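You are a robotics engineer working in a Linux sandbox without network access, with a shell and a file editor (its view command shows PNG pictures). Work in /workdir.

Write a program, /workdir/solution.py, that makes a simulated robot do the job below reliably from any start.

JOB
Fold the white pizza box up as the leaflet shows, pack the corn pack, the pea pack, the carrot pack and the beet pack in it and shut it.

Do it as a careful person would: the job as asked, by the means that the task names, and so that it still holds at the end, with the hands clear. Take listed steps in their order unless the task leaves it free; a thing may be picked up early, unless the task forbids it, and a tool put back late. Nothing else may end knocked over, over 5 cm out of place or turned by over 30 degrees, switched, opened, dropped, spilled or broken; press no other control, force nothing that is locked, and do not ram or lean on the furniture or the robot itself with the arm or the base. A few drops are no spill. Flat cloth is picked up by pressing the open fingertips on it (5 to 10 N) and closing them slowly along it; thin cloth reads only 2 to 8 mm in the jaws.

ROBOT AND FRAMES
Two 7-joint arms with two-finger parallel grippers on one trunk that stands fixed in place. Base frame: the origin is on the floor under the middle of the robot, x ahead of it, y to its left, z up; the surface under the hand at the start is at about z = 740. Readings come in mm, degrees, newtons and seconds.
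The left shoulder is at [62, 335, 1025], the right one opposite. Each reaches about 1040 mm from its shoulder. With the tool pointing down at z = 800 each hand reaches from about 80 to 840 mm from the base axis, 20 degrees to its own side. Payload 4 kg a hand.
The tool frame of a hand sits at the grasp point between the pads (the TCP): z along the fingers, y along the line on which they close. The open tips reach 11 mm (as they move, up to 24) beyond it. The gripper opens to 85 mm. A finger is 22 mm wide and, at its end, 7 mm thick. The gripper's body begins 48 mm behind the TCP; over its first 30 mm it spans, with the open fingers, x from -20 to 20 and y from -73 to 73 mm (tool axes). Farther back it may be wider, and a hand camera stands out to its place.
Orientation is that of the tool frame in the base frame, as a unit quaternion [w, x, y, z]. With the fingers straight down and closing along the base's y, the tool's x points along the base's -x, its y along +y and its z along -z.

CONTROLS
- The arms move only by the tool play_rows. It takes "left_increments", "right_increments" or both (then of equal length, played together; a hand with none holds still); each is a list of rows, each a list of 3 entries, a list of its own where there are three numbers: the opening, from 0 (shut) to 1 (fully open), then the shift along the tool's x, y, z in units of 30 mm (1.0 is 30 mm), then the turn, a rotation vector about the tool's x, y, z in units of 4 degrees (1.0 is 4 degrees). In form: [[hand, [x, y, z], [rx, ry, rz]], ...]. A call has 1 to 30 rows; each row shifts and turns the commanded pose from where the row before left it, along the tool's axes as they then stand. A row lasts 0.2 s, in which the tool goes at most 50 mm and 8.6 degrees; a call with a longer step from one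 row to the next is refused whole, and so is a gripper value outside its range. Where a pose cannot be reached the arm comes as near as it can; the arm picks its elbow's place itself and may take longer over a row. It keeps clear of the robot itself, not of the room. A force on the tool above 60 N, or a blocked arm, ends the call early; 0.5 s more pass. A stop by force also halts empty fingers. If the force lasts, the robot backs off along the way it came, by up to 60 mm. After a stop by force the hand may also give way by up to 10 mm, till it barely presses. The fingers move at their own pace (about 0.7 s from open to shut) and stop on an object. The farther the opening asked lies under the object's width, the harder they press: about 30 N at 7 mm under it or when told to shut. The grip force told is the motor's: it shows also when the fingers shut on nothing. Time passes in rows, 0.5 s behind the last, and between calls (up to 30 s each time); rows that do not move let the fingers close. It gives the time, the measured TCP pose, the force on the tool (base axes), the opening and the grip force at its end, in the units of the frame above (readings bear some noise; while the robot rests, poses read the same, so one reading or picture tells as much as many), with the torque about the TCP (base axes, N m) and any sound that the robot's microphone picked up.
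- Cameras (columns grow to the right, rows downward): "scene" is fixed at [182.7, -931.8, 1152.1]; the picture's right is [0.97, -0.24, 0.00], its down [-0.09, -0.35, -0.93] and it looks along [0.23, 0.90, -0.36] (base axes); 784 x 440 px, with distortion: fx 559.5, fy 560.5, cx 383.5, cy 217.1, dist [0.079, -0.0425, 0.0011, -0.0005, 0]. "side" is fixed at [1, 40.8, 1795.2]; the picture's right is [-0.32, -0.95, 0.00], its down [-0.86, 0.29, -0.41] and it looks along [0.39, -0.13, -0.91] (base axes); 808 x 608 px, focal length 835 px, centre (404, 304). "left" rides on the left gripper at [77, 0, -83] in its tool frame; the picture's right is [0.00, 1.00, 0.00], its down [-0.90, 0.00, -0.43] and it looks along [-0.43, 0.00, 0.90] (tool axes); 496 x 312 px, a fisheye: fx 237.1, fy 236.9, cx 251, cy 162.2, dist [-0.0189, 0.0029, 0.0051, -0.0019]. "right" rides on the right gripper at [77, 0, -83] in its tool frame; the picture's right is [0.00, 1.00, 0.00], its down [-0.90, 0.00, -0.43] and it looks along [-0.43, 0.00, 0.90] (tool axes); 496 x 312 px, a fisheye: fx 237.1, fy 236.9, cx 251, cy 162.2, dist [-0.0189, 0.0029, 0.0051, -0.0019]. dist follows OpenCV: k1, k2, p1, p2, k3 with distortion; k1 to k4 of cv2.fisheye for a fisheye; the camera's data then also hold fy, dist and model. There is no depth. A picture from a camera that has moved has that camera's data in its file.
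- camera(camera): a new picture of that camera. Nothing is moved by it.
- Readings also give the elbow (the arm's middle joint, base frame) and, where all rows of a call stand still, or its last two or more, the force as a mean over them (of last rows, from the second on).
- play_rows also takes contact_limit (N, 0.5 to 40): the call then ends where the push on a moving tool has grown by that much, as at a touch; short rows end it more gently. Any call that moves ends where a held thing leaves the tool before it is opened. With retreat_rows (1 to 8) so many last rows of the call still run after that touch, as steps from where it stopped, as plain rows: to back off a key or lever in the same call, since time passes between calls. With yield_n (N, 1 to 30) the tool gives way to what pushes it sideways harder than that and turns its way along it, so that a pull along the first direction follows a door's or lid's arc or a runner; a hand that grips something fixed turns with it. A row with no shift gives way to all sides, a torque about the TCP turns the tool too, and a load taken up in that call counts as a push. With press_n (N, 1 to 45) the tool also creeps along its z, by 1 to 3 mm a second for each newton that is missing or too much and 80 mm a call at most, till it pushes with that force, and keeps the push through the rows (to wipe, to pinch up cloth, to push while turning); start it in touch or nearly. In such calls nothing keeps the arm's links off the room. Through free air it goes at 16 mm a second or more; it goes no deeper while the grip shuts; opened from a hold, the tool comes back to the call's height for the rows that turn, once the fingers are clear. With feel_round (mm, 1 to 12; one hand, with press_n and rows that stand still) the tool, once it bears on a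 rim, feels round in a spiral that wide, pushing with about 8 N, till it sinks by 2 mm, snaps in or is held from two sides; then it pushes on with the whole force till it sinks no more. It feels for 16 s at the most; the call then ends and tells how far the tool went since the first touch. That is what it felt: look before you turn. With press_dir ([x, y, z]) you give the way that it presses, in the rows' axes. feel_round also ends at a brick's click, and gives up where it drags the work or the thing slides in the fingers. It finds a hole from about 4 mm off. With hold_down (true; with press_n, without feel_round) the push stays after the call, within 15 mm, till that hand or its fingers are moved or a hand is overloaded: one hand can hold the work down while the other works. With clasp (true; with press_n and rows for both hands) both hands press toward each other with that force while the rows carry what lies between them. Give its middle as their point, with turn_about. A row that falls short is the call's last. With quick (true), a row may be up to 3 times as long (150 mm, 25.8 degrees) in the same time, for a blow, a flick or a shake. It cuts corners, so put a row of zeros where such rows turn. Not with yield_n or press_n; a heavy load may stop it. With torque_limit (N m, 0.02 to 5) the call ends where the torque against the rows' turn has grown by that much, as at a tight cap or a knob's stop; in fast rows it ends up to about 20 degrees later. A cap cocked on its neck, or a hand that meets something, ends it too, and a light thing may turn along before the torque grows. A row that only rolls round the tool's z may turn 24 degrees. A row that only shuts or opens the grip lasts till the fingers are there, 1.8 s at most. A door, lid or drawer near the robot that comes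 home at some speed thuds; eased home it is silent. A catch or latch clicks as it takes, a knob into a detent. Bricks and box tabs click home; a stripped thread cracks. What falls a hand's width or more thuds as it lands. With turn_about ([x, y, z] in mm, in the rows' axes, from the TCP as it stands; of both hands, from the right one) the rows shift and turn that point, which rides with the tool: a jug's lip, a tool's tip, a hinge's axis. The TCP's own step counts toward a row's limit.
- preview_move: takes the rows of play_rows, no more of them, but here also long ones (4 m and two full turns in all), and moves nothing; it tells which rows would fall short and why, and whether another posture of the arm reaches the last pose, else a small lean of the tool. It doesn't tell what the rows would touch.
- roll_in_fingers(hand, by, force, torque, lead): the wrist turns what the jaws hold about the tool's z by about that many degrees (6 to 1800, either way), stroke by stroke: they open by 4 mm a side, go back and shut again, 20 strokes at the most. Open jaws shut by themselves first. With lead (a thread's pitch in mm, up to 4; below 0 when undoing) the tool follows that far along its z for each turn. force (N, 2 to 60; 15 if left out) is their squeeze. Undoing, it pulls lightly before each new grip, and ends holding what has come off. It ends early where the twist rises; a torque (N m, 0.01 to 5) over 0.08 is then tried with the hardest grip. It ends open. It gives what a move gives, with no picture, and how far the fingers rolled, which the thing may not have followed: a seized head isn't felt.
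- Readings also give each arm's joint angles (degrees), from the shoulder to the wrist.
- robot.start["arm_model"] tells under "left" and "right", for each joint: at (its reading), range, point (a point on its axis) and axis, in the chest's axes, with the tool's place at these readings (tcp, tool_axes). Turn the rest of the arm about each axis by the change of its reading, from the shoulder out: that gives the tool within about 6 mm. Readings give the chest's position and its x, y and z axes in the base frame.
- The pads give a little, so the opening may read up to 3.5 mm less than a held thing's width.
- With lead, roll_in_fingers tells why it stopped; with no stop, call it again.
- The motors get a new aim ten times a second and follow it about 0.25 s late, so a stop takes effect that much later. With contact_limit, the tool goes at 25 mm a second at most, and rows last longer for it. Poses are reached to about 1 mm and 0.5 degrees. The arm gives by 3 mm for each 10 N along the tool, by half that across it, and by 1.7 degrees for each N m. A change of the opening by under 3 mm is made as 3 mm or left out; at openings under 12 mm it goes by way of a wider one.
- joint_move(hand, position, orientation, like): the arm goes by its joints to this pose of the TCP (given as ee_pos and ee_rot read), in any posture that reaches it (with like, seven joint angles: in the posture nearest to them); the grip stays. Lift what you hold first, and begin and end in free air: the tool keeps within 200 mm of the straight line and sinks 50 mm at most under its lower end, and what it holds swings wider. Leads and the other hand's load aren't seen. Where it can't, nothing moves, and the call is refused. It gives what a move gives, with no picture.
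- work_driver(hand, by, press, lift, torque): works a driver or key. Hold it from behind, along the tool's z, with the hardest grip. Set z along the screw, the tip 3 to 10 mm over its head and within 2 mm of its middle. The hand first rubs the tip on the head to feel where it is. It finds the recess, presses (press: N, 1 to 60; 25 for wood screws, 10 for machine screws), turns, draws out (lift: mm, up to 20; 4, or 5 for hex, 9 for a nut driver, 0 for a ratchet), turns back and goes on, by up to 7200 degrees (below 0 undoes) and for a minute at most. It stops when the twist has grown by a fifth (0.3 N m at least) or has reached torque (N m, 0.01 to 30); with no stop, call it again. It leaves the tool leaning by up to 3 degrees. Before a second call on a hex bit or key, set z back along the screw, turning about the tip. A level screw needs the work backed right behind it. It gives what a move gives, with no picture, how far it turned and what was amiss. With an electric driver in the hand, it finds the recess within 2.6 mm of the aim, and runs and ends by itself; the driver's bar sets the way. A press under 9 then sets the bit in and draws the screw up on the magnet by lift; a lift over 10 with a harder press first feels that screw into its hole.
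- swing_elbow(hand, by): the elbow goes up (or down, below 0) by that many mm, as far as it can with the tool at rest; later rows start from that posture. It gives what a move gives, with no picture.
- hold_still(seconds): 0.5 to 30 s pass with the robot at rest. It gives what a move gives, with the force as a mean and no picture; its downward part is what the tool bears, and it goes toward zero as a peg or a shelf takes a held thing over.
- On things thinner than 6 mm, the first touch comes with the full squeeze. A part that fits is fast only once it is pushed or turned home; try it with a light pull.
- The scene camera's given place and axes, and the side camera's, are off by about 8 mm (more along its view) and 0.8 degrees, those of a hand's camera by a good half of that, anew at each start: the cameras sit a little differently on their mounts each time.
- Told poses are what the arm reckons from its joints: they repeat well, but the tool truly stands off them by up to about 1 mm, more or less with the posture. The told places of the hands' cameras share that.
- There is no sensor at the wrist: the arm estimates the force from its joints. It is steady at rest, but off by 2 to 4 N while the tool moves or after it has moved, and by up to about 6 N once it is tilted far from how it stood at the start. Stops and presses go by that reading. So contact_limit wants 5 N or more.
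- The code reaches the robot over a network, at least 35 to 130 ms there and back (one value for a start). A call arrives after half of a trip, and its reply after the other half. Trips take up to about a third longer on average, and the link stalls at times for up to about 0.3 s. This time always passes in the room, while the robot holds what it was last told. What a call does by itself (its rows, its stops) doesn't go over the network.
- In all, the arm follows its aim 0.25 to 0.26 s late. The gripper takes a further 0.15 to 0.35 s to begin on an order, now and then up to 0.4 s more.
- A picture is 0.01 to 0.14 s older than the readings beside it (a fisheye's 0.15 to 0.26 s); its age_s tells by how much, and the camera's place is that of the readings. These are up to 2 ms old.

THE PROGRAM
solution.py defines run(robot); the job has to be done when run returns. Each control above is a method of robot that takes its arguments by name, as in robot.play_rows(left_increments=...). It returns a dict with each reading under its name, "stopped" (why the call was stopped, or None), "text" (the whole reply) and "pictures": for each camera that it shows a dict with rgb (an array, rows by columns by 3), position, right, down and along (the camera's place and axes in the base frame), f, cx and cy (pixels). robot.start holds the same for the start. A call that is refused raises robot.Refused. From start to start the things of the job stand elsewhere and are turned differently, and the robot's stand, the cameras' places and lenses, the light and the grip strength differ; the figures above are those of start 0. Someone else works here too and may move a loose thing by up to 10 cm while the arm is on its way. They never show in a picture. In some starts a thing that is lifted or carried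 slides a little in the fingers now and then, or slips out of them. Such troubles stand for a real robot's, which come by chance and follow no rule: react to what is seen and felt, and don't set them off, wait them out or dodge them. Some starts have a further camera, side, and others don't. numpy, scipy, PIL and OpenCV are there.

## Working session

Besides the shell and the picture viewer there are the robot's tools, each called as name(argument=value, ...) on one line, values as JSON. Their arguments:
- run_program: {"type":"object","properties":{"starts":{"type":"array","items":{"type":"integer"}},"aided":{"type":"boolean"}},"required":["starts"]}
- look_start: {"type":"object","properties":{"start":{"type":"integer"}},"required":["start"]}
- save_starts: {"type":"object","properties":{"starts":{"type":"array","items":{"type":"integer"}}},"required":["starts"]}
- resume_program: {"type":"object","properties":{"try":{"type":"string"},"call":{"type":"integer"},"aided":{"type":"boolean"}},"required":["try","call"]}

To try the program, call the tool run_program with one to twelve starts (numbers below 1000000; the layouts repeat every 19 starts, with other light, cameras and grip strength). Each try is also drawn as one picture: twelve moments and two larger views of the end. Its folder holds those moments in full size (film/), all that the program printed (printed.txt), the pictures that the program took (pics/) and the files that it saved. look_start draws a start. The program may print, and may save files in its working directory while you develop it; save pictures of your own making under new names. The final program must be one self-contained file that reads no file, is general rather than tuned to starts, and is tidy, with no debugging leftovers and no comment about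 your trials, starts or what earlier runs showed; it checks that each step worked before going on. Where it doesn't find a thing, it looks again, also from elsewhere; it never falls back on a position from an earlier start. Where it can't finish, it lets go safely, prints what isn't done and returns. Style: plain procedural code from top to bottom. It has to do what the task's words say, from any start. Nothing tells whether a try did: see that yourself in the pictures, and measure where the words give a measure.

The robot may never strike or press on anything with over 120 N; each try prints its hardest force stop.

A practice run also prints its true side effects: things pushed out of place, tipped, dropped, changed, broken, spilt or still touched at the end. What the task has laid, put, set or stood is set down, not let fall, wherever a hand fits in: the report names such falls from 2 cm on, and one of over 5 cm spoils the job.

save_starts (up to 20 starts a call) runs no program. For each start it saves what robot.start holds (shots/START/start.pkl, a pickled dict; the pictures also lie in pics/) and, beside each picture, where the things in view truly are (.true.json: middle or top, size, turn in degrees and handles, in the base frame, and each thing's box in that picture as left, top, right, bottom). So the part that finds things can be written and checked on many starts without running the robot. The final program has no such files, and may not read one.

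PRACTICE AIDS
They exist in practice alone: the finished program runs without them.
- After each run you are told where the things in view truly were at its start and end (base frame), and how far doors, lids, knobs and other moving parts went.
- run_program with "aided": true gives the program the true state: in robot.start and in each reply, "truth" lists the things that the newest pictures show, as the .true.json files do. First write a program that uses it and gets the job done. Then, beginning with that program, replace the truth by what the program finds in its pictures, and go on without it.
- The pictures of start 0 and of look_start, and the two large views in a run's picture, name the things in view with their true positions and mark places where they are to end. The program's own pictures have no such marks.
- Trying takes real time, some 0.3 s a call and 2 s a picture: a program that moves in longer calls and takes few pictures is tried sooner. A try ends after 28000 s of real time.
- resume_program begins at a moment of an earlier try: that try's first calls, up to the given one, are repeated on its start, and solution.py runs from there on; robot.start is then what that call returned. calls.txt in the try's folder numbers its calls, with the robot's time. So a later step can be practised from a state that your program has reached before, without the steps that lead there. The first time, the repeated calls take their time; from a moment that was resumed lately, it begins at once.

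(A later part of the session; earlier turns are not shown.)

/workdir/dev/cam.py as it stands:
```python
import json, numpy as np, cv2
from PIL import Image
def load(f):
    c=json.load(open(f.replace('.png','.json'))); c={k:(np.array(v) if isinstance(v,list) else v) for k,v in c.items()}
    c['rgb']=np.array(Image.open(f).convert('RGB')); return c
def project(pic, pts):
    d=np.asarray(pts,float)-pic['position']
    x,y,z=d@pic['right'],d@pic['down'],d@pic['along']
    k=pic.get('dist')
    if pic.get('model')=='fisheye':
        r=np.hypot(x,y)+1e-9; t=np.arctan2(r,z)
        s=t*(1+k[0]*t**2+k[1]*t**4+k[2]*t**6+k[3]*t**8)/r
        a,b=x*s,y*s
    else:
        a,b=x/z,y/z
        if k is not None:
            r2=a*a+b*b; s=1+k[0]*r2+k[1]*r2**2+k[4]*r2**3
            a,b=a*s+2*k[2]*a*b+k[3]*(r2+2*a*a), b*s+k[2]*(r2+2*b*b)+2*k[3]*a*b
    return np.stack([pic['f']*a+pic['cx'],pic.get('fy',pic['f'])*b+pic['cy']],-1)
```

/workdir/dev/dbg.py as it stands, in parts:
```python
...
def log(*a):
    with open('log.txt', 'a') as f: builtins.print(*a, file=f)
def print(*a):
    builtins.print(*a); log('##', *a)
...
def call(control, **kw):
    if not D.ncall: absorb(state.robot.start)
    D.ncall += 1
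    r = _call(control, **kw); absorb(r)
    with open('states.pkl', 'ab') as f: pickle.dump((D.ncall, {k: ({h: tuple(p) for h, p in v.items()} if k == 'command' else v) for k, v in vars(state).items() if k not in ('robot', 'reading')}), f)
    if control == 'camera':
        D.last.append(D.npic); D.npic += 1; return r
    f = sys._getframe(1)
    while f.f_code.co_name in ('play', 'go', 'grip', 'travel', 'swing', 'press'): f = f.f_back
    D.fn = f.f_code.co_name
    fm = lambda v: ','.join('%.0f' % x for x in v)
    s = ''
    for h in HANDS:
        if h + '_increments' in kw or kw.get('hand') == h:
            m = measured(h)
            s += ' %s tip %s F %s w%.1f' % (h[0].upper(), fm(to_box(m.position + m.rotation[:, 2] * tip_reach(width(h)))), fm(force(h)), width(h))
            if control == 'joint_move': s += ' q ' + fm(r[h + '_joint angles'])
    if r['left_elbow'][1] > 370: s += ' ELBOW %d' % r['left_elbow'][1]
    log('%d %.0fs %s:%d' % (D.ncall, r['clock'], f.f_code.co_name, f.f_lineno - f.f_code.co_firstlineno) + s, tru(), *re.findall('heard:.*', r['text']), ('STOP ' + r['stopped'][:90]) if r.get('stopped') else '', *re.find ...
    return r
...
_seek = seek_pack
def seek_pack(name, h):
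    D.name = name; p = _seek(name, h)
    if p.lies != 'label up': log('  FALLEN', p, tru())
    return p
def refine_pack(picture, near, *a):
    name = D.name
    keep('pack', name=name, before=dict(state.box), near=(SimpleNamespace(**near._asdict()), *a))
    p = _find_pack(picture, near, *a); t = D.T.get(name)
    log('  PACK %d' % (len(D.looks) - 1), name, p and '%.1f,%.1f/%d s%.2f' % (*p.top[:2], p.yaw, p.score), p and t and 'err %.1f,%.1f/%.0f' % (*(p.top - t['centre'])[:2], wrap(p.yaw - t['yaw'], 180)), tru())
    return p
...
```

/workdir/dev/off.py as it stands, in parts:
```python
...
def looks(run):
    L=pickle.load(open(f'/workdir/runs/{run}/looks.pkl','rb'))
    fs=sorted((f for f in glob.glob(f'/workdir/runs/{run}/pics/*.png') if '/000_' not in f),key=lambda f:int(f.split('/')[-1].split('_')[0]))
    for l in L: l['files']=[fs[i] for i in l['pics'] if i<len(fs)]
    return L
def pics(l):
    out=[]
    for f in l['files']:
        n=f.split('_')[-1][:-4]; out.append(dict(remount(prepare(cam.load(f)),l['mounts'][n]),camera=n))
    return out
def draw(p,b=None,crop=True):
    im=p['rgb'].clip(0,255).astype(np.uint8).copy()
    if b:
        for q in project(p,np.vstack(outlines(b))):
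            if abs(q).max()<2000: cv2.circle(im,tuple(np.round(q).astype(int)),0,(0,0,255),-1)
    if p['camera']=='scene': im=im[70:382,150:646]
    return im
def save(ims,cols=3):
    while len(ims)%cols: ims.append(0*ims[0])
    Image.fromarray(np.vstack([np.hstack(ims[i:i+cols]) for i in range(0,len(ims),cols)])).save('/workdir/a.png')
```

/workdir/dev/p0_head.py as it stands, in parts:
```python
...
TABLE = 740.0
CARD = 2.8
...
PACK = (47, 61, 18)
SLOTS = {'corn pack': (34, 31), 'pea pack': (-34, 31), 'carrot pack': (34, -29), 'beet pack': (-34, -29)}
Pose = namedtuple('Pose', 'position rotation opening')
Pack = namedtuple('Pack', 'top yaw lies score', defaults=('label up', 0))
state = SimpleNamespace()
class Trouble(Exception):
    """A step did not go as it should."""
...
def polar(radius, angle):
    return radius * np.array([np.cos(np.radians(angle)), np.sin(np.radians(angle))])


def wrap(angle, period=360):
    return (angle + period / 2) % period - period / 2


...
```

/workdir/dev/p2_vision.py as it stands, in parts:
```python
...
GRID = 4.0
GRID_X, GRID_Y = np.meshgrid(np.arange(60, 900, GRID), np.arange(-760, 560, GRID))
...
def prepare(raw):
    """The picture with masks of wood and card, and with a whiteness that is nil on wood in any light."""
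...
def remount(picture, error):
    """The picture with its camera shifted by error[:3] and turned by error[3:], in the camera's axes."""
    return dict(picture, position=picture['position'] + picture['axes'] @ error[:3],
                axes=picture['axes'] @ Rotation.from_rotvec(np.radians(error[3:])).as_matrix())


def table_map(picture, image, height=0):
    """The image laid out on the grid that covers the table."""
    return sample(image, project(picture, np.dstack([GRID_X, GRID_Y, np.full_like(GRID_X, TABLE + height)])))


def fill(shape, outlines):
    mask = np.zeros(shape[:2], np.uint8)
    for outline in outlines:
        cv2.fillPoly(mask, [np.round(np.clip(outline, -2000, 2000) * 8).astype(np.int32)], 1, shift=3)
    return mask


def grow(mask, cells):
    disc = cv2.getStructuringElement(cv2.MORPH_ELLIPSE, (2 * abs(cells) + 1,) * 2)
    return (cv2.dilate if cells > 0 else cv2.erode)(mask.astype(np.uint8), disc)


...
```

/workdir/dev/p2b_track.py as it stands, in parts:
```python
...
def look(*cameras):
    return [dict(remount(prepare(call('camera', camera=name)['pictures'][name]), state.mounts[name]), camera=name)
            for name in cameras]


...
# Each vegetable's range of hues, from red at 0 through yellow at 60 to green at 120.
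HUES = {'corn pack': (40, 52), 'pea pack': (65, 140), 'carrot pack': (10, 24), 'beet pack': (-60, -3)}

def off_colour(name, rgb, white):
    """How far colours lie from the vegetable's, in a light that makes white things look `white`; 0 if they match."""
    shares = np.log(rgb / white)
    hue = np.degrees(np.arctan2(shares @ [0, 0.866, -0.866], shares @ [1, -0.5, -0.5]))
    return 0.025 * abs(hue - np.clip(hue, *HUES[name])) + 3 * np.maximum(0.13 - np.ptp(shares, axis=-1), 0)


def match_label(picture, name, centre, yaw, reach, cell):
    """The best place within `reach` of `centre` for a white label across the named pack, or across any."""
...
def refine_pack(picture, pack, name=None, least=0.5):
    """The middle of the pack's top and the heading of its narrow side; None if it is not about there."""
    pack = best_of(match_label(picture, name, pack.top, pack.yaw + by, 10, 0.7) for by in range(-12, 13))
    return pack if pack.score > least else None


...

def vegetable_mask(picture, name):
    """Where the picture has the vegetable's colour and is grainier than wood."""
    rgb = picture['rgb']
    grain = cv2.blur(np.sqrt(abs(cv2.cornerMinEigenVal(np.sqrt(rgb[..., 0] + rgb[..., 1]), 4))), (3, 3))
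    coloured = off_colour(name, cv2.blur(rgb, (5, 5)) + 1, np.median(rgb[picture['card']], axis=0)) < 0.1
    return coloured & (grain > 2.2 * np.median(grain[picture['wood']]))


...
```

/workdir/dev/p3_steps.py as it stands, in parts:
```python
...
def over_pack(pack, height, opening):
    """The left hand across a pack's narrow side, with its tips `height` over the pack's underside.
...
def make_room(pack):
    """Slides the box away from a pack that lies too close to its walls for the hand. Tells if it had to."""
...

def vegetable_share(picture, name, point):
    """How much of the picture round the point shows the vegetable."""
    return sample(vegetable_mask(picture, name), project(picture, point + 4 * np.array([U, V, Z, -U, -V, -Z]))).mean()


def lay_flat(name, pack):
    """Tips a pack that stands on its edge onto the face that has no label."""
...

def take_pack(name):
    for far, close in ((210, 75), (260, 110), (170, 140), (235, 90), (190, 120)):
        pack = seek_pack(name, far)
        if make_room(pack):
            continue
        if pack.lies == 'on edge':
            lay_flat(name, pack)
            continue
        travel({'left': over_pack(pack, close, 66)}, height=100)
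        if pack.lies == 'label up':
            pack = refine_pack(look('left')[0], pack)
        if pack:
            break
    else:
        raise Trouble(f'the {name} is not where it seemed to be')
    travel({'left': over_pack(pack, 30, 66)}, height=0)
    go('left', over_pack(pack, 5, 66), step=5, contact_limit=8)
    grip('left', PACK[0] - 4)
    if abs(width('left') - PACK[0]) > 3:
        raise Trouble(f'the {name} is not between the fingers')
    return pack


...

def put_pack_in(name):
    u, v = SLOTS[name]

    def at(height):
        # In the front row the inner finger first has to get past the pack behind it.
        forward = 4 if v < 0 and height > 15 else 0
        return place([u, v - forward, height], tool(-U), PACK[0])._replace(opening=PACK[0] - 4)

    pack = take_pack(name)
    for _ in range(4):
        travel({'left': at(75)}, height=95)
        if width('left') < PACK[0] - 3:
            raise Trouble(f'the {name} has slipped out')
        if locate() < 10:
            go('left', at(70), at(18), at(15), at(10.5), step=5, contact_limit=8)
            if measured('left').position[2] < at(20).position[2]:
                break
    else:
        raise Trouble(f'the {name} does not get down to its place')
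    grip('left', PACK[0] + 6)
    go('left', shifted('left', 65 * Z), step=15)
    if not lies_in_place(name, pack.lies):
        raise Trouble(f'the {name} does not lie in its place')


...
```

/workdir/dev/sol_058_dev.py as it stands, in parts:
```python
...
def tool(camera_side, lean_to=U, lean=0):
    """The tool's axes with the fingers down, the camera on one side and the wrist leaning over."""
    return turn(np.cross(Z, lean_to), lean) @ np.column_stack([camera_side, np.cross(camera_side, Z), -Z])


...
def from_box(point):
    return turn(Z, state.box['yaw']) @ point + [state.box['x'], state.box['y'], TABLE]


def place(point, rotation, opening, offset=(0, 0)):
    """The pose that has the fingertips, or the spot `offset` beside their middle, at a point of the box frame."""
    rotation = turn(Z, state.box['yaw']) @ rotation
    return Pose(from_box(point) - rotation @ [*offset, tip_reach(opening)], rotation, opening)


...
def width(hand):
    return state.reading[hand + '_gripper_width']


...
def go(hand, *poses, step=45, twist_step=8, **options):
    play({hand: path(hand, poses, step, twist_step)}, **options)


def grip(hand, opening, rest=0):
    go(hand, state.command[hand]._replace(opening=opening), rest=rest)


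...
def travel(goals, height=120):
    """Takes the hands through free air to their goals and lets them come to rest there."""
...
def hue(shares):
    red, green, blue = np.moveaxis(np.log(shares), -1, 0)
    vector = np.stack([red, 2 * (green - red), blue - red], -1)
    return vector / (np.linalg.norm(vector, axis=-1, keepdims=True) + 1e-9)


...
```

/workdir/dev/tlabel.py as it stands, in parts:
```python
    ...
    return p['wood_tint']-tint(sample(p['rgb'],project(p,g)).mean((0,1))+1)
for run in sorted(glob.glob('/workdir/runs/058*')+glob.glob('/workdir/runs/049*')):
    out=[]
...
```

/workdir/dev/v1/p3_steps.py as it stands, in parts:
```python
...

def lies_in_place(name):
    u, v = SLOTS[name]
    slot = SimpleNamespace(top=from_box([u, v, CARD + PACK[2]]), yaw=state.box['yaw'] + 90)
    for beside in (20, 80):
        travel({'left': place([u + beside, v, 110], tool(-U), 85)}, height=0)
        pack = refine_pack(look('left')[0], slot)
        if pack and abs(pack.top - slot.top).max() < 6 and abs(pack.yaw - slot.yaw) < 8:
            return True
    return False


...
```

```bash
cd /workdir && ./lg 209 | grep -v 'overview\|shut_lid\|seek_pack\|None None' | cut -c1-170 | head -70
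```

```text
486 792s let_go:10 R tip 2,320,250 F 0,2,0 w85.3 FS=90 NS=90 FFE=90 FRW=89 WT=90 IW=90 NW=96 FLAP=56 box=423,-43/180/t0 corn=392,-73,752/-90/0 pea =459,-74,752/-90/0 carr
487 795s let_go:10 L tip -0,-135,181 F 1,1,-1 w60.1 FW=96 
  LOOK 0 423.5,-41.5/179.6 moved 1.6  err 0.5,1.5/-0.4   (0.2s) 
  SPOT 420.0 -44.0 mounts [-2.7 -0.2 -0.2 -0.3 -0.1 -0.1] [ 2.4  1.7  0.3 -0.2  0.  -0.2] [ 1.3  4.3  3.7  0.4 -0.5 -0.3]
506 824s find_fallen_pack:5 L tip 68,-113,139 F 2,0,0 w85.3  
  FALLEN Pack(top=array([420. ,  72. , 760.8]), yaw=np.int64(90), lies='flat', score=np.float64(81.24999999999994)) 
508 827s slide_box:10 L tip -56,-83,138 F 0,0,-0 w40.3  
  LOOK 6 423.4,-41.7/179.7 moved 0.4  err 0.4,1.3/-0.3   (0.2s) 
512 829s slide_box:14 L tip -56,-83,37 F 1,1,-1 w40.3  
513 830s slide_box:14 L tip -57,-83,25 F 0,1,-1 w40.3  
514 831s slide_box:16 L tip -57,-84,24 F 2,1,0 w9.6 FRW=90 IW=91 box=423,-42/180/t0 corn=391,-73,752/-90/0 
515 834s drag:10 L tip -56,-83,25 F -0,-1,-1 w9.6 WT=89 box=423,-90/180/t0 corn=391,-121,752/-90/0 pea =459,-121,752/-90/0 
516 835s slide_box:18 L tip -56,-83,27 F 1,-0,-1 w40.3 FRW=89 WT=88 
517 837s slide_box:19 L tip -56,-84,138 F 0,0,-1 w40.3  
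  LOOK 7 423.2,-88.8/180.2 moved 0.7  err 0.2,1.2/0.2   (0.2s) 
531 860s find_fallen_pack:5 L tip 81,-161,139 F 2,-1,-1 w85.3  
  FALLEN Pack(top=array([424. ,  72. , 760.8]), yaw=np.int64(90), lies='flat', score=np.float64(39.249999999999986)) 
533 862s take_pack:8 L tip -2,-161,117 F 0,1,0 w66.3  
534 864s take_pack:15 L tip -1,-161,37 F 1,0,-0 w66.3  
535 866s take_pack:16 L tip -1,-161,12 F 0,0,-0 w66.3 beet=430,142,753/-89/0 
536 867s take_pack:17 L tip -1,-161,7 F 0,-1,-1 w43.7 beet=430,138,753/-90/0 
## Setback: the carrot pack is not between the fingers
537 868s let_go:10 R tip 16,188,269 F 1,1,-0 w85.3  
538 873s let_go:10 L tip -2,-161,179 F 1,-0,-0 w43.2  
  LOOK 13 423.2,-87.8/180.1 moved 1.2  err 0.2,2.2/0.1   (0.2s) 
  SPOT 420.0 -44.0 mounts [-2.7 -0.2 -0.2 -0.3 -0.1 -0.1] [ 2.4  1.7  0.3 -0.2  0.  -0.2] [ 1.3  4.3  3.7  0.4 -0.5 -0.3]
547 882s slide_box:10 L tip 0,-84,138 F 1,-0,-1 w40.0  
  LOOK 14 422.8,-88.9/180.2 moved 1.5  err -0.2,1.1/0.2   (0.2s) 
551 884s slide_box:14 L tip -1,-83,38 F 1,0,-0 w40.0  
552 885s slide_box:14 L tip 0,-83,26 F 1,-0,-0 w40.0  
553 887s slide_box:16 L tip -0,-83,25 F 1,-0,0 w9.6 FRW=90 IW=93 BW=39 pea =459,-121,752/-89/0 
554 890s drag:10 L tip -0,-84,25 F 1,1,-0 w9.6 box=421,-44/180/t0 corn=389,-76,752/-90/0 pea =457,-76,752/-89/0 
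555 891s slide_box:18 L tip -0,-84,28 F 1,1,-0 w40.3 FRW=89 WT=86 box=420,-44/180/t0 corn=388,-75,752/-90/0 pea =456,-75,752/-90/0 carr=427,79,765/-92/79 
556 893s slide_box:19 L tip -0,-83,138 F 0,0,-0 w40.3 carr=427,74,763/88/90 
  LOOK 15 420.3,-43.2/179.7 moved 1.5  err 0.3,0.8/-0.3   (0.2s) 
570 915s find_fallen_pack:5 L tip 77,-123,139 F 0,-0,-0 w85.3  
  FALLEN Pack(top=array([424. ,  76. , 760.8]), yaw=np.int64(90), lies='on edge', score=np.float64(37.74999999999998)) 
572 917s slide_box:10 L tip 57,-83,138 F 1,-0,-1 w40.8  
  LOOK 21 420.1,-42.8/179.8 moved 0.5  err 0.1,1.2/-0.2   (0.1s) 
576 919s slide_box:14 L tip 55,-83,38 F 1,-0,-0 w40.8  
577 920s slide_box:14 L tip 55,-83,26 F 1,-0,0 w40.8  
578 922s slide_box:16 L tip 55,-83,25 F 1,-0,0 w9.6 FRW=90 IW=94 
579 924s drag:10 L tip 56,-83,26 F 0,-0,-1 w9.6 box=419,-86/180/t0 corn=388,-117,752/-90/0 pea =455,-118,752/-90/0 
580 926s slide_box:18 L tip 55,-83,28 F 0,-0,-0 w40.3 WT=84 IW=95 box=421,-86/180/t0 corn=389,-117,752/-90/0 pea =457,-117,752/-89/0 
581 928s slide_box:19 L tip 55,-83,138 F 1,0,-1 w40.3 LID=-1 
  LOOK 22 420.9,-84.6/180.3 moved 1.6  err -0.1,1.4/0.3 WT+5 IW-5  (0.2s) 
595 950s find_fallen_pack:5 L tip 76,-162,139 F 0,1,1 w85.3  
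  FALLEN Pack(top=array([416. ,  80. , 760.8]), yaw=np.int64(90), lies='on edge', score=np.float64(30.749999999999986)) 
597 953s bareness:1 L tip 33,-255,119 F 0,1,-1 w85.3  
599 955s bareness:1 L tip 35,-75,120 F 1,0,-0 w85.3  
601 958s lay_flat:9 L tip 4,-188,38 F 1,0,-0 w0.0  
602 960s lay_flat:10 L tip 3,-155,38 F 2,0,-0 w0.0 carr=427,34,753/91/170 
  PACK 31 carrot pack 438.8,43.9/-1 s0.76 err 11.8,9.9/88 
611 978s slide_box:10 L tip 58,-84,139 F 1,0,-0 w40.3  
  LOOK 32 420.7,-84.6/180.4 moved 0.2  err -0.3,1.4/0.4   (0.2s) 
615 980s slide_box:14 L tip 55,-84,38 F 1,-0,0 w40.3  
616 981s slide_box:14 L tip 55,-83,26 F 0,-1,0 w40.3  
617 983s slide_box:16 L tip 55,-83,25 F 1,-1,-0 w9.6  
618 985s drag:10 L tip 56,-84,26 F 0,1,0 w9.6  
619 986s slide_box:18 L tip 56,-84,27 F 0,0,0 w40.3  
620 988s slide_box:19 L tip 56,-84,138 F 0,-1,1 w40.3  
  LOOK 33 419.6,-116.8/179.8 moved 1.8  err -1.4,-30.8/-0.2   (0.2s) 
634 1011s find_fallen_pack:5 L tip 58,-157,139 F 1,0,-0 w85.3  
  FALLEN Pack(top=array([428. ,  36. , 760.8]), yaw=np.int64(85), lies='flat', score=np.float64(104.44999999999993)) 
636 1013s take_pack:8 L tip -8,-153,97 F 0,0,-0 w66.0  
637 1015s take_pack:15 L tip -7,-153,37 F 0,-1,0 w66.0  
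638 1017s take_pack:16 L tip -8,-153,12 F 1,0,0 w66.0  
639 1019s take_pack:17 L tip -8,-153,9 F 0,0,-0 w48.9 WT=83 IW=96 box=419,-118/180/t0 corn=388,-149,752/-90/0 pea =455,-149,752/-90/0 carr=427,36,749/90/180 
640 1021s put_pack_in:10 L tip 33,-32,75 F 0,1,-0 w48.9 BW=38 carr=385,-85,815/94/180 
  LOOK 39 419.7,-117.3/179.7 moved 0.6  err 0.7,0.7/-0.3 WT+6 IW-7  (1.6s) 
```

```bash
cd /workdir && ls runs/062_start209/pics | grep png | tr '\n' ' ' | cut -c1-1500; grep -n camera runs/062_start209/calls.txt | awk -F'[: ]' '$2>485{printf "%s ",$2}'
```

```text
547_left.png 548_right.png 549_scene.png 551_left.png 553_left.png 555_left.png 557_left.png 559_left.png 561_left.png 563_left.png 564_right.png 565_scene.png 572_left.png 573_right.png 574_scene.png 576_left.png 578_left.png 580_left.png 582_left.png 584_left.png 586_left.png 598_left.png 599_right.png 600_scene.png 602_left.png 603_right.png 604_scene.png 611_left.png 612_right.png 613_scene.png 615_left.png 617_left.png 619_left.png 621_left.png 623_left.png 625_left.png 627_left.png 628_right.png 629_scene.png 636_left.png 637_right.png 638_scene.png 640_left.png 642_left.png 644_left.png 646_left.png 648_left.png 650_left.png 652_left.png 654_left.png 658_left.png 660_left.png 662_left.png 664_left.png 667_left.png 668_right.png 669_scene.png 676_left.png 677_right.png 678_scene.png 680_left.png 682_left.png 684_left.png 686_left.png 688_left.png 690_left.png 696_left.png 697_right.png 698_scene.png 703_left.png 705_left.png 707_left.png 712_left.png 713_right.png 714_scene.png 719_left.png 724_left.png 725_right.png 726_scene.png 746_left.png 747_right.png 748_scene.png 
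493 494 495 497 499 501 503 505 507 509 510 511 518 519 520 522 524 526 528 530 532 544 545 546 548 549 550 557 558 559 561 563 565 567 569 571 573 574 575 582 583 584 586 588 590 592 594 596 598 600 604 606 608 610 612 613 614 621 622 623 625 627 629 631 633 635 641 642 643 648 650 652 657 658 659 664 669 670 671 691 692 693 
```

```bash
cd /workdir && cat > dev/tedge2.py <<'E'
exec(open('/workdir/dev/off.py').read())
m=looks('062_start209')[0]['mounts']
ims=[];ims2=[];ims3=[];ims4=[]
for n in (561,586,652,654,690):
    p=remount(prepare(cam.load(f'/workdir/runs/062_start209/pics/{n}_left.png')),m['left']); p['camera']='left'
    im=draw(p); ims.append(im[:230,90:410].copy()); im[vegetable_mask(p,'carrot pack')]=(255,0,0); ims2.append(im[:230,90:410])
    rgb=p['rgb']; grain = cv2.blur(np.sqrt(abs(cv2.cornerMinEigenVal(np.sqrt(rgb[..., 0] + rgb[..., 1]), 4))), (3, 3)); grain/=np.median(grain[p['wood']])
    ims3.append(cv2.applyColorMap(np.uint8(np.clip(grain*25,0,255)),cv2.COLORMAP_JET)[:230,90:410,::-1])
    sh=np.log((cv2.blur(rgb,(5,5))+1)/np.median(rgb[p['card']],axis=0)); hue=np.degrees(np.arctan2(sh @ [0, 0.866, -0.866], sh @ [1, -0.5, -0.5]))
    ims4.append(cv2.applyColorMap(np.uint8(np.clip(hue*5,0,255)),cv2.COLORMAP_JET)[:230,90:410,::-1]); print(np.median(hue[p['wood']]),np.median(rgb[p['card']],axis=0))
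save(ims+ims2+ims3+ims4,5)
E
python3 dev/tedge2.py
```

```text
35.054963709193785 [176.86 168.06 158.97]
34.5863267175845 [160.42 153.4  146.09]
35.64202512789003 [164.83 154.46 146.78]
37.8796105917243 [191.6  171.77 160.82]
33.90749137508087 [182.72 177.2  167.55]
```

View /workdir/a.png

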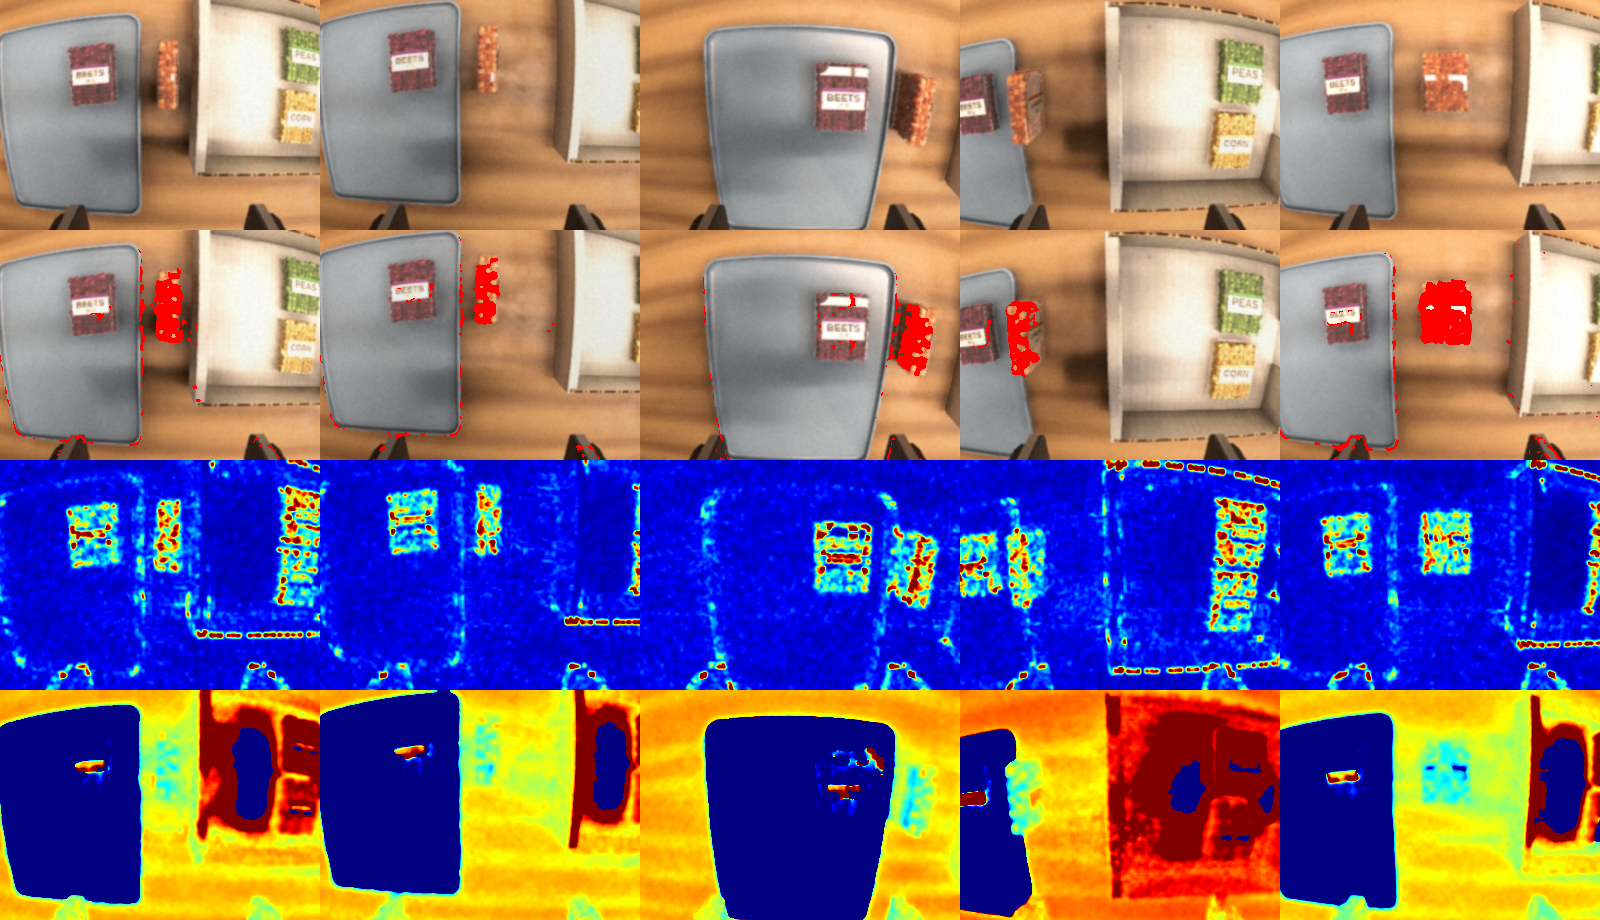

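```bash
cd /workdir && python3 - <<'E'
p='/workdir/dev/p2b_track.py'
s=open(p).read()
a=s.index('def vegetable_mask'); b=s.index('def seek_pack')
s=s[:a]+'''def vegetable_map(picture, name, height):
    """Where the table, at this height over it, has the vegetable's colour and is grainier than wood."""
    rgb = picture['rgb']
    grain = cv2.blur(np.sqrt(abs(cv2.cornerMinEigenVal(np.sqrt(rgb[..., 0] + rgb[..., 1]), 4))), (3, 3))
    coloured = off_colour(name, cv2.blur(rgb, (5, 5)) + 1, np.median(rgb[picture['card']], axis=0)) < 0.15
    mask = np.uint8(coloured & (grain > 2.2 * np.median(grain[picture['wood']])))
    return grow(grow(table_map(picture, cv2.medianBlur(mask, 7), height) > 0.5, 3), -3).astype(float)


def match_outline(picture, name, centre, lies):
    """The pack that lies so near `centre`, in a picture from above; None if its vegetable fills no such outline."""
    narrow, long, height = PACK if lies == 'flat' else PACK[::-1]
    seen = vegetable_map(picture, name, height) * (np.hypot(GRID_X - centre[0], GRID_Y - centre[1]) < 70)
    shapes = [fill((31, 31), [cv2.boxPoints(((15, 15), (narrow / GRID - 1, long / GRID - 1), yaw))])
              for yaw in range(0, 180, 5)]
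    shares = np.array([cv2.filter2D(seen, -1, cv2.blur(shape / shape.sum(), (3, 3))) for shape in shapes])
    step, row, column = np.unravel_index(np.argmax(shares), shares.shape)
    pack = Pack(np.array([GRID_X[row, column], GRID_Y[row, column], centre[2]]), 5 * step, lies, shares.max())
    return pack if pack.score > 0.7 else None


def find_fallen_pack(pictures, name):
    """A pack whose label does not show is looked for where most of the pictures have its vegetable."""
    cell = np.argmax(cv2.blur(sum(vegetable_map(picture, name, PACK[2]) for picture in pictures), (9, 9)))
    centre = np.array([GRID_X.flat[cell], GRID_Y.flat[cell], TABLE + CARD + PACK[2]])
    travel({'left': Pose(np.array([max(290, centre[0] - 70), centre[1], TABLE + 150]), tool(U, -U, 5), 85)})
    above = look('left')[0]
    return match_outline(above, name, centre, 'flat') or match_outline(above, name, centre, 'on edge')


'''+s[b:]
open(p,'w').write(s)
p='/workdir/dev/p3_steps.py'
s=open(p).read()
a=s.index('def vegetable_share'); b=s.index('def put_pack_in')
s=s[:a]+'''def lay_flat(pack):
    """Tips a pack that stands on its edge over toward the box."""
    across = np.array([*polar(1, pack.yaw), 0])
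    across *= np.sign(across @ (from_box(np.zeros(3)) - pack.top))
    over = over_pack(pack, 38, 0)
    travel({'left': over._replace(position=over.position - 26 * across)})
    go('left', over._replace(position=over.position + 10 * across), step=3, contact_limit=8)


def take_pack(name):
    for far, close in ((210, 75), (260, 110), (170, 140), (235, 90), (190, 120)):
        pack = seek_pack(name, far)
        if not pack or make_room(pack):
            continue
        if pack.lies == 'on edge':
            lay_flat(pack)
            continue
        travel({'left': over_pack(pack, close, 66)}, height=100)
        picture = look('left')[0]
        pack = refine_pack(picture, pack) if pack.lies == 'label up' else match_outline(picture, name, pack.top, 'flat')
        if pack:
            break
    else:
        raise Trouble(f'the {name} is not to be found')
    travel({'left': over_pack(pack, 30, 66)}, height=0)
    go('left', over_pack(pack, 5, 66), step=5, contact_limit=8)
    grip('left', PACK[0] - 4)
    if abs(width('left') - PACK[0]) > 3:
        grip('left', 66)
        raise Trouble(f'the {name} is not between the fingers')


def lies_in_place(name):
    u, v = SLOTS[name]
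    slot = Pack(from_box([u, v, CARD + PACK[2]]), state.box['yaw'] + 90)
    for beside in (20, 80):
        travel({'left': place([u + beside, v, 110], tool(-U), 85)}, height=0)
        picture = look('left')[0]
        pack = refine_pack(picture, slot) or match_outline(picture, name, slot.top, 'flat')
        if pack and abs(pack.top - slot.top).max() < 6 and abs(wrap(pack.yaw - slot.yaw, 180)) < 8:
            return True
    return False


'''+s[b:]
s=s.replace("    pack = take_pack(name)\n","    take_pack(name)\n").replace("lies_in_place(name, pack.lies)","lies_in_place(name)")
open(p,'w').write(s)
p='/workdir/dev/dbg.py'
s=open(p).read()
s=s.replace("if p.lies != 'label up': log","if not p or p.lies != 'label up': log")
open(p,'w').write(s)
E
cat > dev/tedge2.py <<'E'
exec(open('/workdir/dev/off.py').read())
m=looks('062_start209')[0]['mounts']
src=open('/workdir/dev/p2b_track.py').read(); exec(src.replace("pack.score > 0.7 else","pack.score > 0.0 else"))
f=lambda k: k and '%s %s/%d %.2f'%(k.lies,k.top[:2],k.yaw,k.score)
for n,c in ((561,(427,70)),(586,(427,70)),(625,(427,74)),(650,(427,74)),(690,(427,36)),(703,(385,-87))):
    p=remount(prepare(cam.load(f'/workdir/runs/062_start209/pics/{n}_left.png')),m['left'])
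    print(n,c,*[f(match_outline(p,'carrot pack',[*c,760],l)) for l in ('flat','on edge')], 'beet',f(match_outline(p,'beet pack',[430,141,760],'flat')))
for run in sorted(glob.glob('/workdir/runs/058*')+glob.glob('/workdir/runs/049*')):
    out=[]
    for l in looks(run.split('/')[-1]):
        if l['kind']!='pack' or not l['files']: continue
        p=pics(l)[-1]; n=l['near']
        if p['position'][2]>990: continue
        n=Pack(n[0].top,n[0].yaw) if hasattr(n[0],'top') else Pack(np.array(n[0],float),n[1])
        k=match_label(p,None,n.top,n.yaw,10,0.7)
        if k.score>0.6:
            o=match_outline(p,l['name'],k.top,'flat'); out.append(o and '%s%.2f:%.0f/%.0f'%(l['name'][:2],o.score,np.linalg.norm(o.top-k.top),wrap(o.yaw-k.yaw,180)))
    print(run[-3:],*out)
E
python3 dev/tedge2.py
```

```text
561 (427, 70) flat [420.  72.]/90 0.88 on edge [428.  68.]/75 0.96 beet flat [428. 140.]/90 0.88
586 (427, 70) flat [424.  76.]/90 0.53 on edge [424.  72.]/85 0.80 beet flat [428. 140.]/90 0.88
625 (427, 74) flat [424.  72.]/105 0.68 on edge [424.  72.]/105 0.93 beet flat [432. 136.]/90 0.85
650 (427, 74) flat [424.  76.]/90 0.53 on edge [424.  76.]/85 0.81 beet flat [432. 136.]/90 0.87
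690 (427, 36) flat [424.  40.]/90 0.93 on edge [428.  36.]/105 0.91 beet flat [428. 136.]/90 0.88
703 (385, -87) flat [384. -88.]/90 0.89 on edge [392. -88.]/75 0.90 beet flat [432. 136.]/90 0.83
118 co0.87:1/-7 co0.92:8/0 pe0.83:2/-1 pe0.83:3/-0 ca0.87:2/0 ca0.88:3/0 be0.86:3/-5 be0.74:3/0
119 co0.90:3/0 pe0.85:6/7 pe0.82:3/-0 ca0.91:4/-6 ca0.90:3/0 be0.61:3/3 be0.74:1/-0
120 co0.92:5/-6 co0.92:2/0 pe0.79:3/-1 pe0.85:2/0 ca0.94:5/0 ca1.00:2/3 ca0.92:4/0 be0.89:4/-5 be0.71:3/0
121 co0.88:3/4 co0.92:5/-0 pe0.85:2/9 pe0.85:2/4 pe0.83:3/-0 ca0.92:2/-4 ca0.89:2/-0 be0.66:3/4 be0.79:2/-0
123 co0.88:3/-6
125 co0.87:1/0 co0.87:0/0 pe0.89:2/5 pe0.83:1/-0 ca0.85:4/7 ca0.92:1/0 be0.39:19/-74 be0.66:3/0
128 co0.86:2/3 co0.93:1/-0 pe0.88:5/-7 pe0.85:2/-0 ca0.92:3/-4 ca0.93:2/0 be0.87:2/4 be0.36:2/-0
200 co0.94:2/-0 pe0.87:3/7 pe0.85:2/-0 ca0.92:3/-0 be0.42:7/3 be0.29:5/-0
201 co0.84:4/0 co0.88:3/-0 pe0.83:2/5 pe0.80:4/-0 ca0.79:2/8 ca0.86:4/-0 be0.36:14/-73 be0.30:4/-0
202 co0.88:2/-9 co0.94:5/-0 pe0.83:0/-5 pe0.85:3/-0 ca0.97:3/2 ca0.94:3/0 be0.18:5/26 be0.33:2/-0
203 co0.86:2/1 co1.00:29/55 pe0.81:2/5 pe0.84:4/-0 ca0.84:3/7 ca0.91:3/-8 ca0.96:4/0 be0.81:2/1 be0.83:3/-0
204 co0.85:2/-13 co0.92:3/0 pe0.88:1/-7 pe0.88:1/0 ca0.89:4/-5 ca0.91:2/-0 be0.84:2/4 be0.75:1/0
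205 co0.87:2/-3 co0.92:3/0 pe0.89:2/1 pe0.82:3/-0 ca0.94:3/4 ca0.92:3/0 be0.51:5/-3 be0.71:2/-0
206 co0.92:2/-3 co0.96:4/1 pe0.89:1/3 pe0.88:2/1 ca0.94:2/-11 ca0.93:2/1 be0.78:4/-1 be0.54:2/1
207 co0.87:3/3 co0.91:3/0 pe0.86:2/-9 pe0.82:2/0 ca0.89:4/-4 ca0.86:2/0 be0.73:4/2 be0.76:3/0
208 co0.95:5/1 pe0.83:2/1 ca0.91:1/9 ca0.91:6/1 be0.78:1/1
209 co0.90:3/-1 co0.90:3/0 pe0.90:4/5 pe0.88:3/0 ca0.90:3/4 ca0.89:1/0 be0.55:4/3 be0.27:12/-90
```

```bash
cd /workdir && python3 - <<'E'
p='/workdir/dev/p2b_track.py'
s=open(p).read()
a=s.index('def vegetable_map'); b=s.index('def match_outline')
s=s[:a]+'''def vegetable_map(picture, name, height):
    """Where the vegetable shows at this height over the table; those of a hue like wood's have to be grainier."""
    rgb = picture['rgb']
    mask = off_colour(name, cv2.blur(rgb, (5, 5)) + 1, np.median(rgb[picture['card']], axis=0)) < 0.12
    if name in ('corn pack', 'carrot pack'):
        grain = cv2.blur(np.sqrt(abs(cv2.cornerMinEigenVal(np.sqrt(rgb[..., 0] + rgb[..., 1]), 4))), (3, 3))
        mask &= grain > 2.8 * np.median(grain[picture['wood']])
    return grow(grow(table_map(picture, cv2.medianBlur(np.uint8(mask), 7), height) > 0.5, 3), -3).astype(float)


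'''+s[b:]
open(p,'w').write(s)
E
python3 dev/tedge2.py
```

```text
561 (427, 70) flat [420.  72.]/90 0.64 on edge [424.  68.]/85 0.82 beet flat [432. 140.]/90 0.85
586 (427, 70) flat [424.  64.]/90 0.36 on edge [424.  72.]/85 0.62 beet flat [428. 140.]/90 0.88
625 (427, 74) flat [424.  72.]/90 0.47 on edge [420.  76.]/85 0.75 beet flat [432. 136.]/90 0.85
650 (427, 74) flat [424.  72.]/90 0.44 on edge [424.  76.]/85 0.66 beet flat [432. 136.]/90 0.86
690 (427, 36) flat [428.  40.]/90 0.88 on edge [428.  36.]/105 0.90 beet flat [432. 136.]/90 0.88
703 (385, -87) flat [384. -88.]/90 0.86 on edge [392. -88.]/75 0.89 beet flat [432. 136.]/90 0.82
118 co0.85:1/-7 co0.91:2/0 pe0.85:2/-1 pe0.82:3/-0 ca0.87:3/0 ca0.86:3/0 be0.88:1/-5 be0.75:3/0
119 co0.88:3/0 pe0.85:6/7 pe0.81:3/-0 ca0.90:4/9 ca0.90:3/0 be0.40:3/3 be0.72:1/-0
120 co0.90:5/-6 co0.92:2/0 pe0.76:3/-1 pe0.85:2/0 ca0.94:5/0 ca0.98:2/3 ca0.91:4/0 be0.89:4/-5 be0.71:3/0
121 co0.88:3/4 co0.91:2/-0 pe0.85:2/9 pe0.85:2/4 pe0.83:3/-0 ca0.91:2/-4 ca0.88:2/-0 be0.62:3/4 be0.81:2/-0
123 co0.86:3/-6
125 co0.87:1/0 co0.87:0/0 pe0.89:2/5 pe0.82:4/-0 ca0.84:4/7 ca0.90:1/0 be0.41:19/-74 be0.69:3/0
128 co0.84:6/3 co0.91:1/-0 pe0.86:5/-7 pe0.83:2/-0 ca0.91:3/-4 ca0.92:2/0 be0.84:2/-11 be0.32:3/-0
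200 co0.87:3/-0 pe0.85:3/7 pe0.84:2/-0 ca0.92:3/-0 be0.41:7/3 be0.22:17/90
201 co0.79:4/0 co0.87:3/-0 pe0.83:2/5 pe0.78:4/-0 ca0.79:2/8 ca0.76:7/-0 be0.72:2/2 be0.75:3/-0
202 co0.86:3/11 co0.91:5/-0 pe0.83:0/-5 pe0.85:3/-0 ca0.93:2/-3 ca0.91:3/0 be0.16:5/26 be0.36:2/-0
203 co0.86:2/1 co0.93:4/0 pe0.81:2/5 pe0.82:4/-0 ca0.84:3/7 ca0.90:3/-8 ca0.95:4/0 be0.81:2/1 be0.80:3/-0
204 co0.85:2/-13 co0.92:3/0 pe0.87:5/-7 pe0.87:1/0 ca0.89:4/-5 ca0.91:2/-0 be0.84:2/4 be0.73:1/0
205 co0.86:2/-3 co0.89:3/0 pe0.88:2/1 pe0.81:3/-0 ca0.94:2/4 ca0.91:3/0 be0.60:5/-3 be0.71:2/-0
206 co0.92:2/-3 co0.94:4/1 pe0.89:1/3 pe0.88:2/1 ca0.91:2/4 ca0.91:2/1 be0.64:4/-1 be0.33:2/1
207 co0.87:3/3 co0.88:3/0 pe0.86:2/-9 pe0.82:2/0 ca0.88:4/-4 ca0.83:2/0 be0.73:4/2 be0.73:3/0
208 co0.93:5/1 pe0.79:2/1 ca0.91:1/9 ca0.89:2/1 be0.76:1/1
209 co0.89:3/-1 co0.86:2/0 pe0.90:4/5 pe0.87:3/0 ca0.90:3/4 ca0.84:1/0 be0.80:4/3 be0.27:18/-90
```

```bash
cd /workdir && python3 - <<'E'
p='/workdir/dev/p2b_track.py'
s=open(p).read()
s=s.replace("> 0.5, 3), -3).astype(float)","> 0.5, 4), -4).astype(float)")
s=s.replace("narrow, long, height = PACK if lies == 'flat' else PACK[::-1]","(narrow, long, height), least = (PACK, 0.7) if lies == 'flat' else (PACK[::-1], 0.5)")
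s=s.replace("return pack if pack.score > 0.7 else None","return pack if pack.score > least  else None")
open(p,'w').write(s)
E
sed -i 's/"pack.score > 0.7 else"/"pack.score > least  else"/' dev/tedge2.py; python3 dev/tedge2.py | sed 's/ \(co\|pe\|ca\)[01][^ ]*//g'; sed -i 's/least  else/least else/' dev/p2b_track.py
./rs 058_start209 476 "DROPS=[('carrot pack',0,-135,10)]
$(cat dev/drop.txt)
DROPS=[('carrot pack',20,-110,10),('carrot pack',-8,-200,15),('carrot pack',34,-33,0),('carrot pack',20,-92,10),('carrot pack',20,5,10),('carrot pack',20,-60,10)]
$(cat dev/drop.txt)"
```

```text
561 (427, 70) flat [420.  72.]/90 0.65 on edge [424.  68.]/85 0.82 beet flat [432. 140.]/90 0.85
586 (427, 70) flat [424.  64.]/90 0.36 on edge [424.  72.]/85 0.62 beet flat [428. 140.]/90 0.88
625 (427, 74) flat [424.  72.]/90 0.47 on edge [420.  76.]/85 0.76 beet flat [432. 136.]/90 0.86
650 (427, 74) flat [424.  72.]/90 0.46 on edge [424.  76.]/85 0.69 beet flat [432. 136.]/90 0.86
690 (427, 36) flat [428.  40.]/90 0.88 on edge [428.  36.]/105 0.90 beet flat [432. 136.]/90 0.88
703 (385, -87) flat [384. -88.]/90 0.86 on edge [392. -88.]/75 0.89 beet flat [432. 136.]/90 0.83
118 be0.88:1/-5 be0.76:3/0
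119 be0.71:3/3 be0.74:1/-0
120 be0.90:4/-5 be0.72:3/0
121 be0.64:3/4 be0.81:2/-0
123
125 be0.41:19/-74 be0.72:3/0
128 be0.84:2/-11 be0.48:3/-0
200 be0.66:7/3 be0.22:17/90
201 be0.73:2/2 be0.76:3/-0
202 be0.17:5/26 be0.37:2/-0
203 be0.82:2/1 be0.82:3/-0
204 be0.84:2/4 be0.74:1/0
205 be0.69:5/-3 be0.74:2/-0
206 be0.72:4/-1 be0.34:2/1
207 be0.74:4/2 be0.75:3/0
208 be0.76:1/1
209 be0.82:4/3 be0.27:11/-90
1310 solution.py
```

resume_program(try="058_start209", call=476, aided=true)

```text
start 209: the program ran to its end; ended at 1185 s after 279 calls; force stops 0; side effects: none; picture: runs/063_start209/film.png
truly, at the start (base frame, mm): white pizza box middle [387.0, -125.0, 741.0], turned -173.0 degrees; corn pack middle [336.0, 221.0, 753.0], turned -88.0 degrees; white pizza box inside top [387.0, -127.0, 743.0], turned -173.0 degrees; pea pack middle [334.0, 143.0, 753.0], turned -93.0 degrees; carrot pack middle [432.0, 219.0, 753.0], turned -95.0 degrees; beet pack middle [430.0, 141.0, 753.0], turned -89.0 degrees; box folding leaflet middle [701.0, -128.0, 873.0], turned -91.0 degrees; white pizza box left side middle [493.0, -112.0, 741.0], turned to -0.0 degrees (shut 90.0, open 0.0); white pizza box left back ear middle [507.0, -222.0, 741.0], turned to 0.0 degrees (shut 90.0, open 0.0); white pizza box left front ear middle [478.0, 0.0, 741.0], turned to -0.0 degrees (shut 90.0, open 0.0); white pizza box back wall middle [401.0, -236.0, 741.0], turned to -0.0 degrees (shut 90.0, open 0.0); white pizza box left lid wing middle [511.0, -333.0, 741.0], turned to 0.0 degrees (shut 90.0, open 0.0); white pizza box front wall middle [373.0, -14.0, 741.0], turned to -0.0 degrees (shut 90.0, open 0.0); white pizza box wall top middle [369.0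, 14.0, 741.0], turned to -0.0 degrees (shut 90.0, open 0.0); white pizza box lid middle [415.0, -342.0, 741.0], turned to 0.0 degrees (shut 90.0, open 0.0); white pizza box right side middle [281.0, -139.0, 741.0], turned to -0.0 degrees (shut 90.0, open 0.0)
truly, at the end (base frame, mm): white pizza box middle [420.0, -42.0, 741.0], turned 180.0 degrees; corn pack middle [389.0, -69.0, 752.0], turned -90.0 degrees; white pizza box inside top [420.0, -44.0, 743.0], turned 180.0 degrees; pea pack middle [455.0, -74.0, 752.0], turned -90.0 degrees; carrot pack middle [384.0, -14.0, 752.0], turned 90.0 degrees; beet pack middle [438.0, 146.0, 753.0], turned -91.0 degrees; white pizza box right side middle [338.0, -42.0, 767.0], turned to 89.7 degrees (shut 90.0, open 0.0); white pizza box inner wall middle [420.0, 37.0, 767.0], turned to 92.5 degrees (shut 90.0, open 0.0); white pizza box wall top middle [420.0, 41.0, 792.0], turned to 86.6 degrees (shut 90.0, open 0.0); white pizza box front wall middle [420.0, 45.0, 767.0], turned to 89.4 degrees (shut 90.0, open 0.0); white pizza box left front ear middle [472.0, 41.0, 767.0], turned to 89.6 degrees (shut 90.0, open 0.0); white pizza box right back ear middle [365.0, -126.0, 767.0], turned to 88.6 degrees (shut 90.0, open 0.0); white pizza box left side middle [501.0, -43.0, 767.0], turned to 89.7 degrees (shut 90.0, open 0.0); white pizza box lid flap middle [418.0, -297.0, 892.0], turned to 55.8 degrees (shut 90.0, open 0.0); white pizza box back wall middle [419.0, -149.0, 757.0], turned to 38.2 degrees (shut 90.0, open 0.0); white pizza box left back ear middle [473.0, -127.0, 767.0], turned to 88.3 degrees (shut 90.0, open 0.0)
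truly, parts that move: white pizza box left side turns from 90 (shut) to 0 (open) degrees: -0 at the start, -0 to 89.8 on the way, 89.7 at the end; white pizza box left back ear turns from 90 (shut) to 0 (open) degrees: 0 at the start, 0 to 88.5 on the way, 88.3 at the end; white pizza box left front ear turns from 90 (shut) to 0 (open) degrees: -0 at the start, -0 to 89.8 on the way, 89.6 at the end; white pizza box back wall turns from 90 (shut) to 0 (open) degrees: -0 at the start, -0 to 40.3 on the way, 38.2 at the end; white pizza box left lid wing turns from 90 (shut) to 0 (open) degrees: 0 at the start, 0 to 96.3 on the way, 96.3 at the end; white pizza box front wall turns from 90 (shut) to 0 (open) degrees: -0 at the start, -0 to 90.2 on the way, 89.4 at the end; white pizza box wall top turns from 90 (shut) to 0 (open) degrees: -0 at the start, -0 to 89.6 on the way, 86.6 at the end; white pizza box lid turns from 90 (shut) to 0 (open) degrees: 0 at the start, -0.9 to 0 on the way, -0.9 at the end
DROP 0 -135 10 -> [  -9.9 -106.4   25. ] 90.0 114
ok [31. 33. 12.] [-36.  32.  12.] [ 38. -29.  12.] [  -9. -232.   13.]
DROP 20 -110 10 -> [  91.9 -144.5   19. ] 11.0 11
ok [31. 36. 12.] [-36.  32.  12.] [ 31. -29.  12.] [ -13. -199.   13.]
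DROP -8 -200 15 -> [ -20.  -195.6   31. ] 87.0 0
Setback: the carrot pack does not lie in its place
ok [31. 36. 12.] [-36.  32.  12.] [ 35. -28.  12.] [ -18. -191.   13.]
DROP 34 -33 0 -> [ 36.2 -33.2  12. ] 92.0 0
Setback: the left hand does not get where it should
ok [31. 31. 12.] [-35.  32.  12.] [ 36. -29.  12.] [ -17. -188.   13.]
FAILED the carrot pack is not between the fingers
```

```bash
cd /workdir && ./lg 209 | grep 'FALLEN\|##\|lay_flat\|STOP\|take_pack:1[89]' | cut -c1-170 | head -70
```

```text
## DROP 0 -135 10 -> [  -9.9 -106.4   25. ] 90.0 114
  FALLEN Pack(top=array([432. ,  64. , 760.8]), yaw=np.int64(90), lies='flat', score=np.float64(0.8464646464646461)) 
  FALLEN Pack(top=array([432. ,  60. , 760.8]), yaw=np.int64(90), lies='flat', score=np.float64(0.8801346801346798)) 
## ok [31. 33. 12.] [-36.  32.  12.] [ 38. -29.  12.] [  -9. -232.   13.]
  FALLEN Pack(top=array([380. , -16. , 760.8]), yaw=np.int64(90), lies='flat', score=np.float64(0.8888888888888885)) 
## DROP 20 -110 10 -> [  91.9 -144.5   19. ] 11.0 11
## ok [31. 36. 12.] [-36.  32.  12.] [ 31. -29.  12.] [ -13. -199.   13.]
## DROP -8 -200 15 -> [ -20.  -195.6   31. ] 87.0 0
659 1043s take_pack:16 L tip -12,-197,22 F 2,-1,2 w66.3 carr=440,150,771/87/0 beet=438,136,753/-91/0 STOP stopped in row 6 (left hand): the force on the tool changed by a
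## Setback: the carrot pack does not lie in its place
687 1081s take_pack:16 L tip 24,-27,19 F 1,0,-1 w66.3 corn=389,-81,752/-89/0 STOP stopped in row 5 (left hand): the force on the tool changed by as much as was asked; the
693 1090s put_pack_in:14 L tip 34,-29,15 F 1,0,0 w47.3 carr=384,-17,752/90/0 STOP stopped in row 16 (left hand): the force on the tool changed by as much as was asked; th
## ok [31. 36. 12.] [-36.  32.  12.] [ 35. -28.  12.] [ -18. -191.   13.]
703 1106s take_pack:16 L tip 33,-28,15 F 1,-1,2 w66.0  STOP stopped in row 6 (left hand): the force on the tool changed by as much as was asked; the c
## DROP 34 -33 0 -> [ 36.2 -33.2  12. ] 92.0 0
## Setback: the left hand does not get where it should
743 1165s put_pack_in:14 L tip 34,-29,14 F 1,0,1 w46.8 carr=384,-13,752/89/1 STOP stopped in row 16 (left hand): the force on the tool changed by as much as was asked; th
## ok [31. 31. 12.] [-35.  32.  12.] [ 36. -29.  12.] [ -17. -188.   13.]
753 1181s take_pack:16 L tip 34,-29,20 F 1,-0,-0 w66.0  STOP stopped in row 6 (left hand): the force on the tool changed by as much as was asked; the c
755 1184s take_pack:19 L tip 34,-29,26 F 0,-0,-1 w65.5  
## FAILED the carrot pack is not between the fingers
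```

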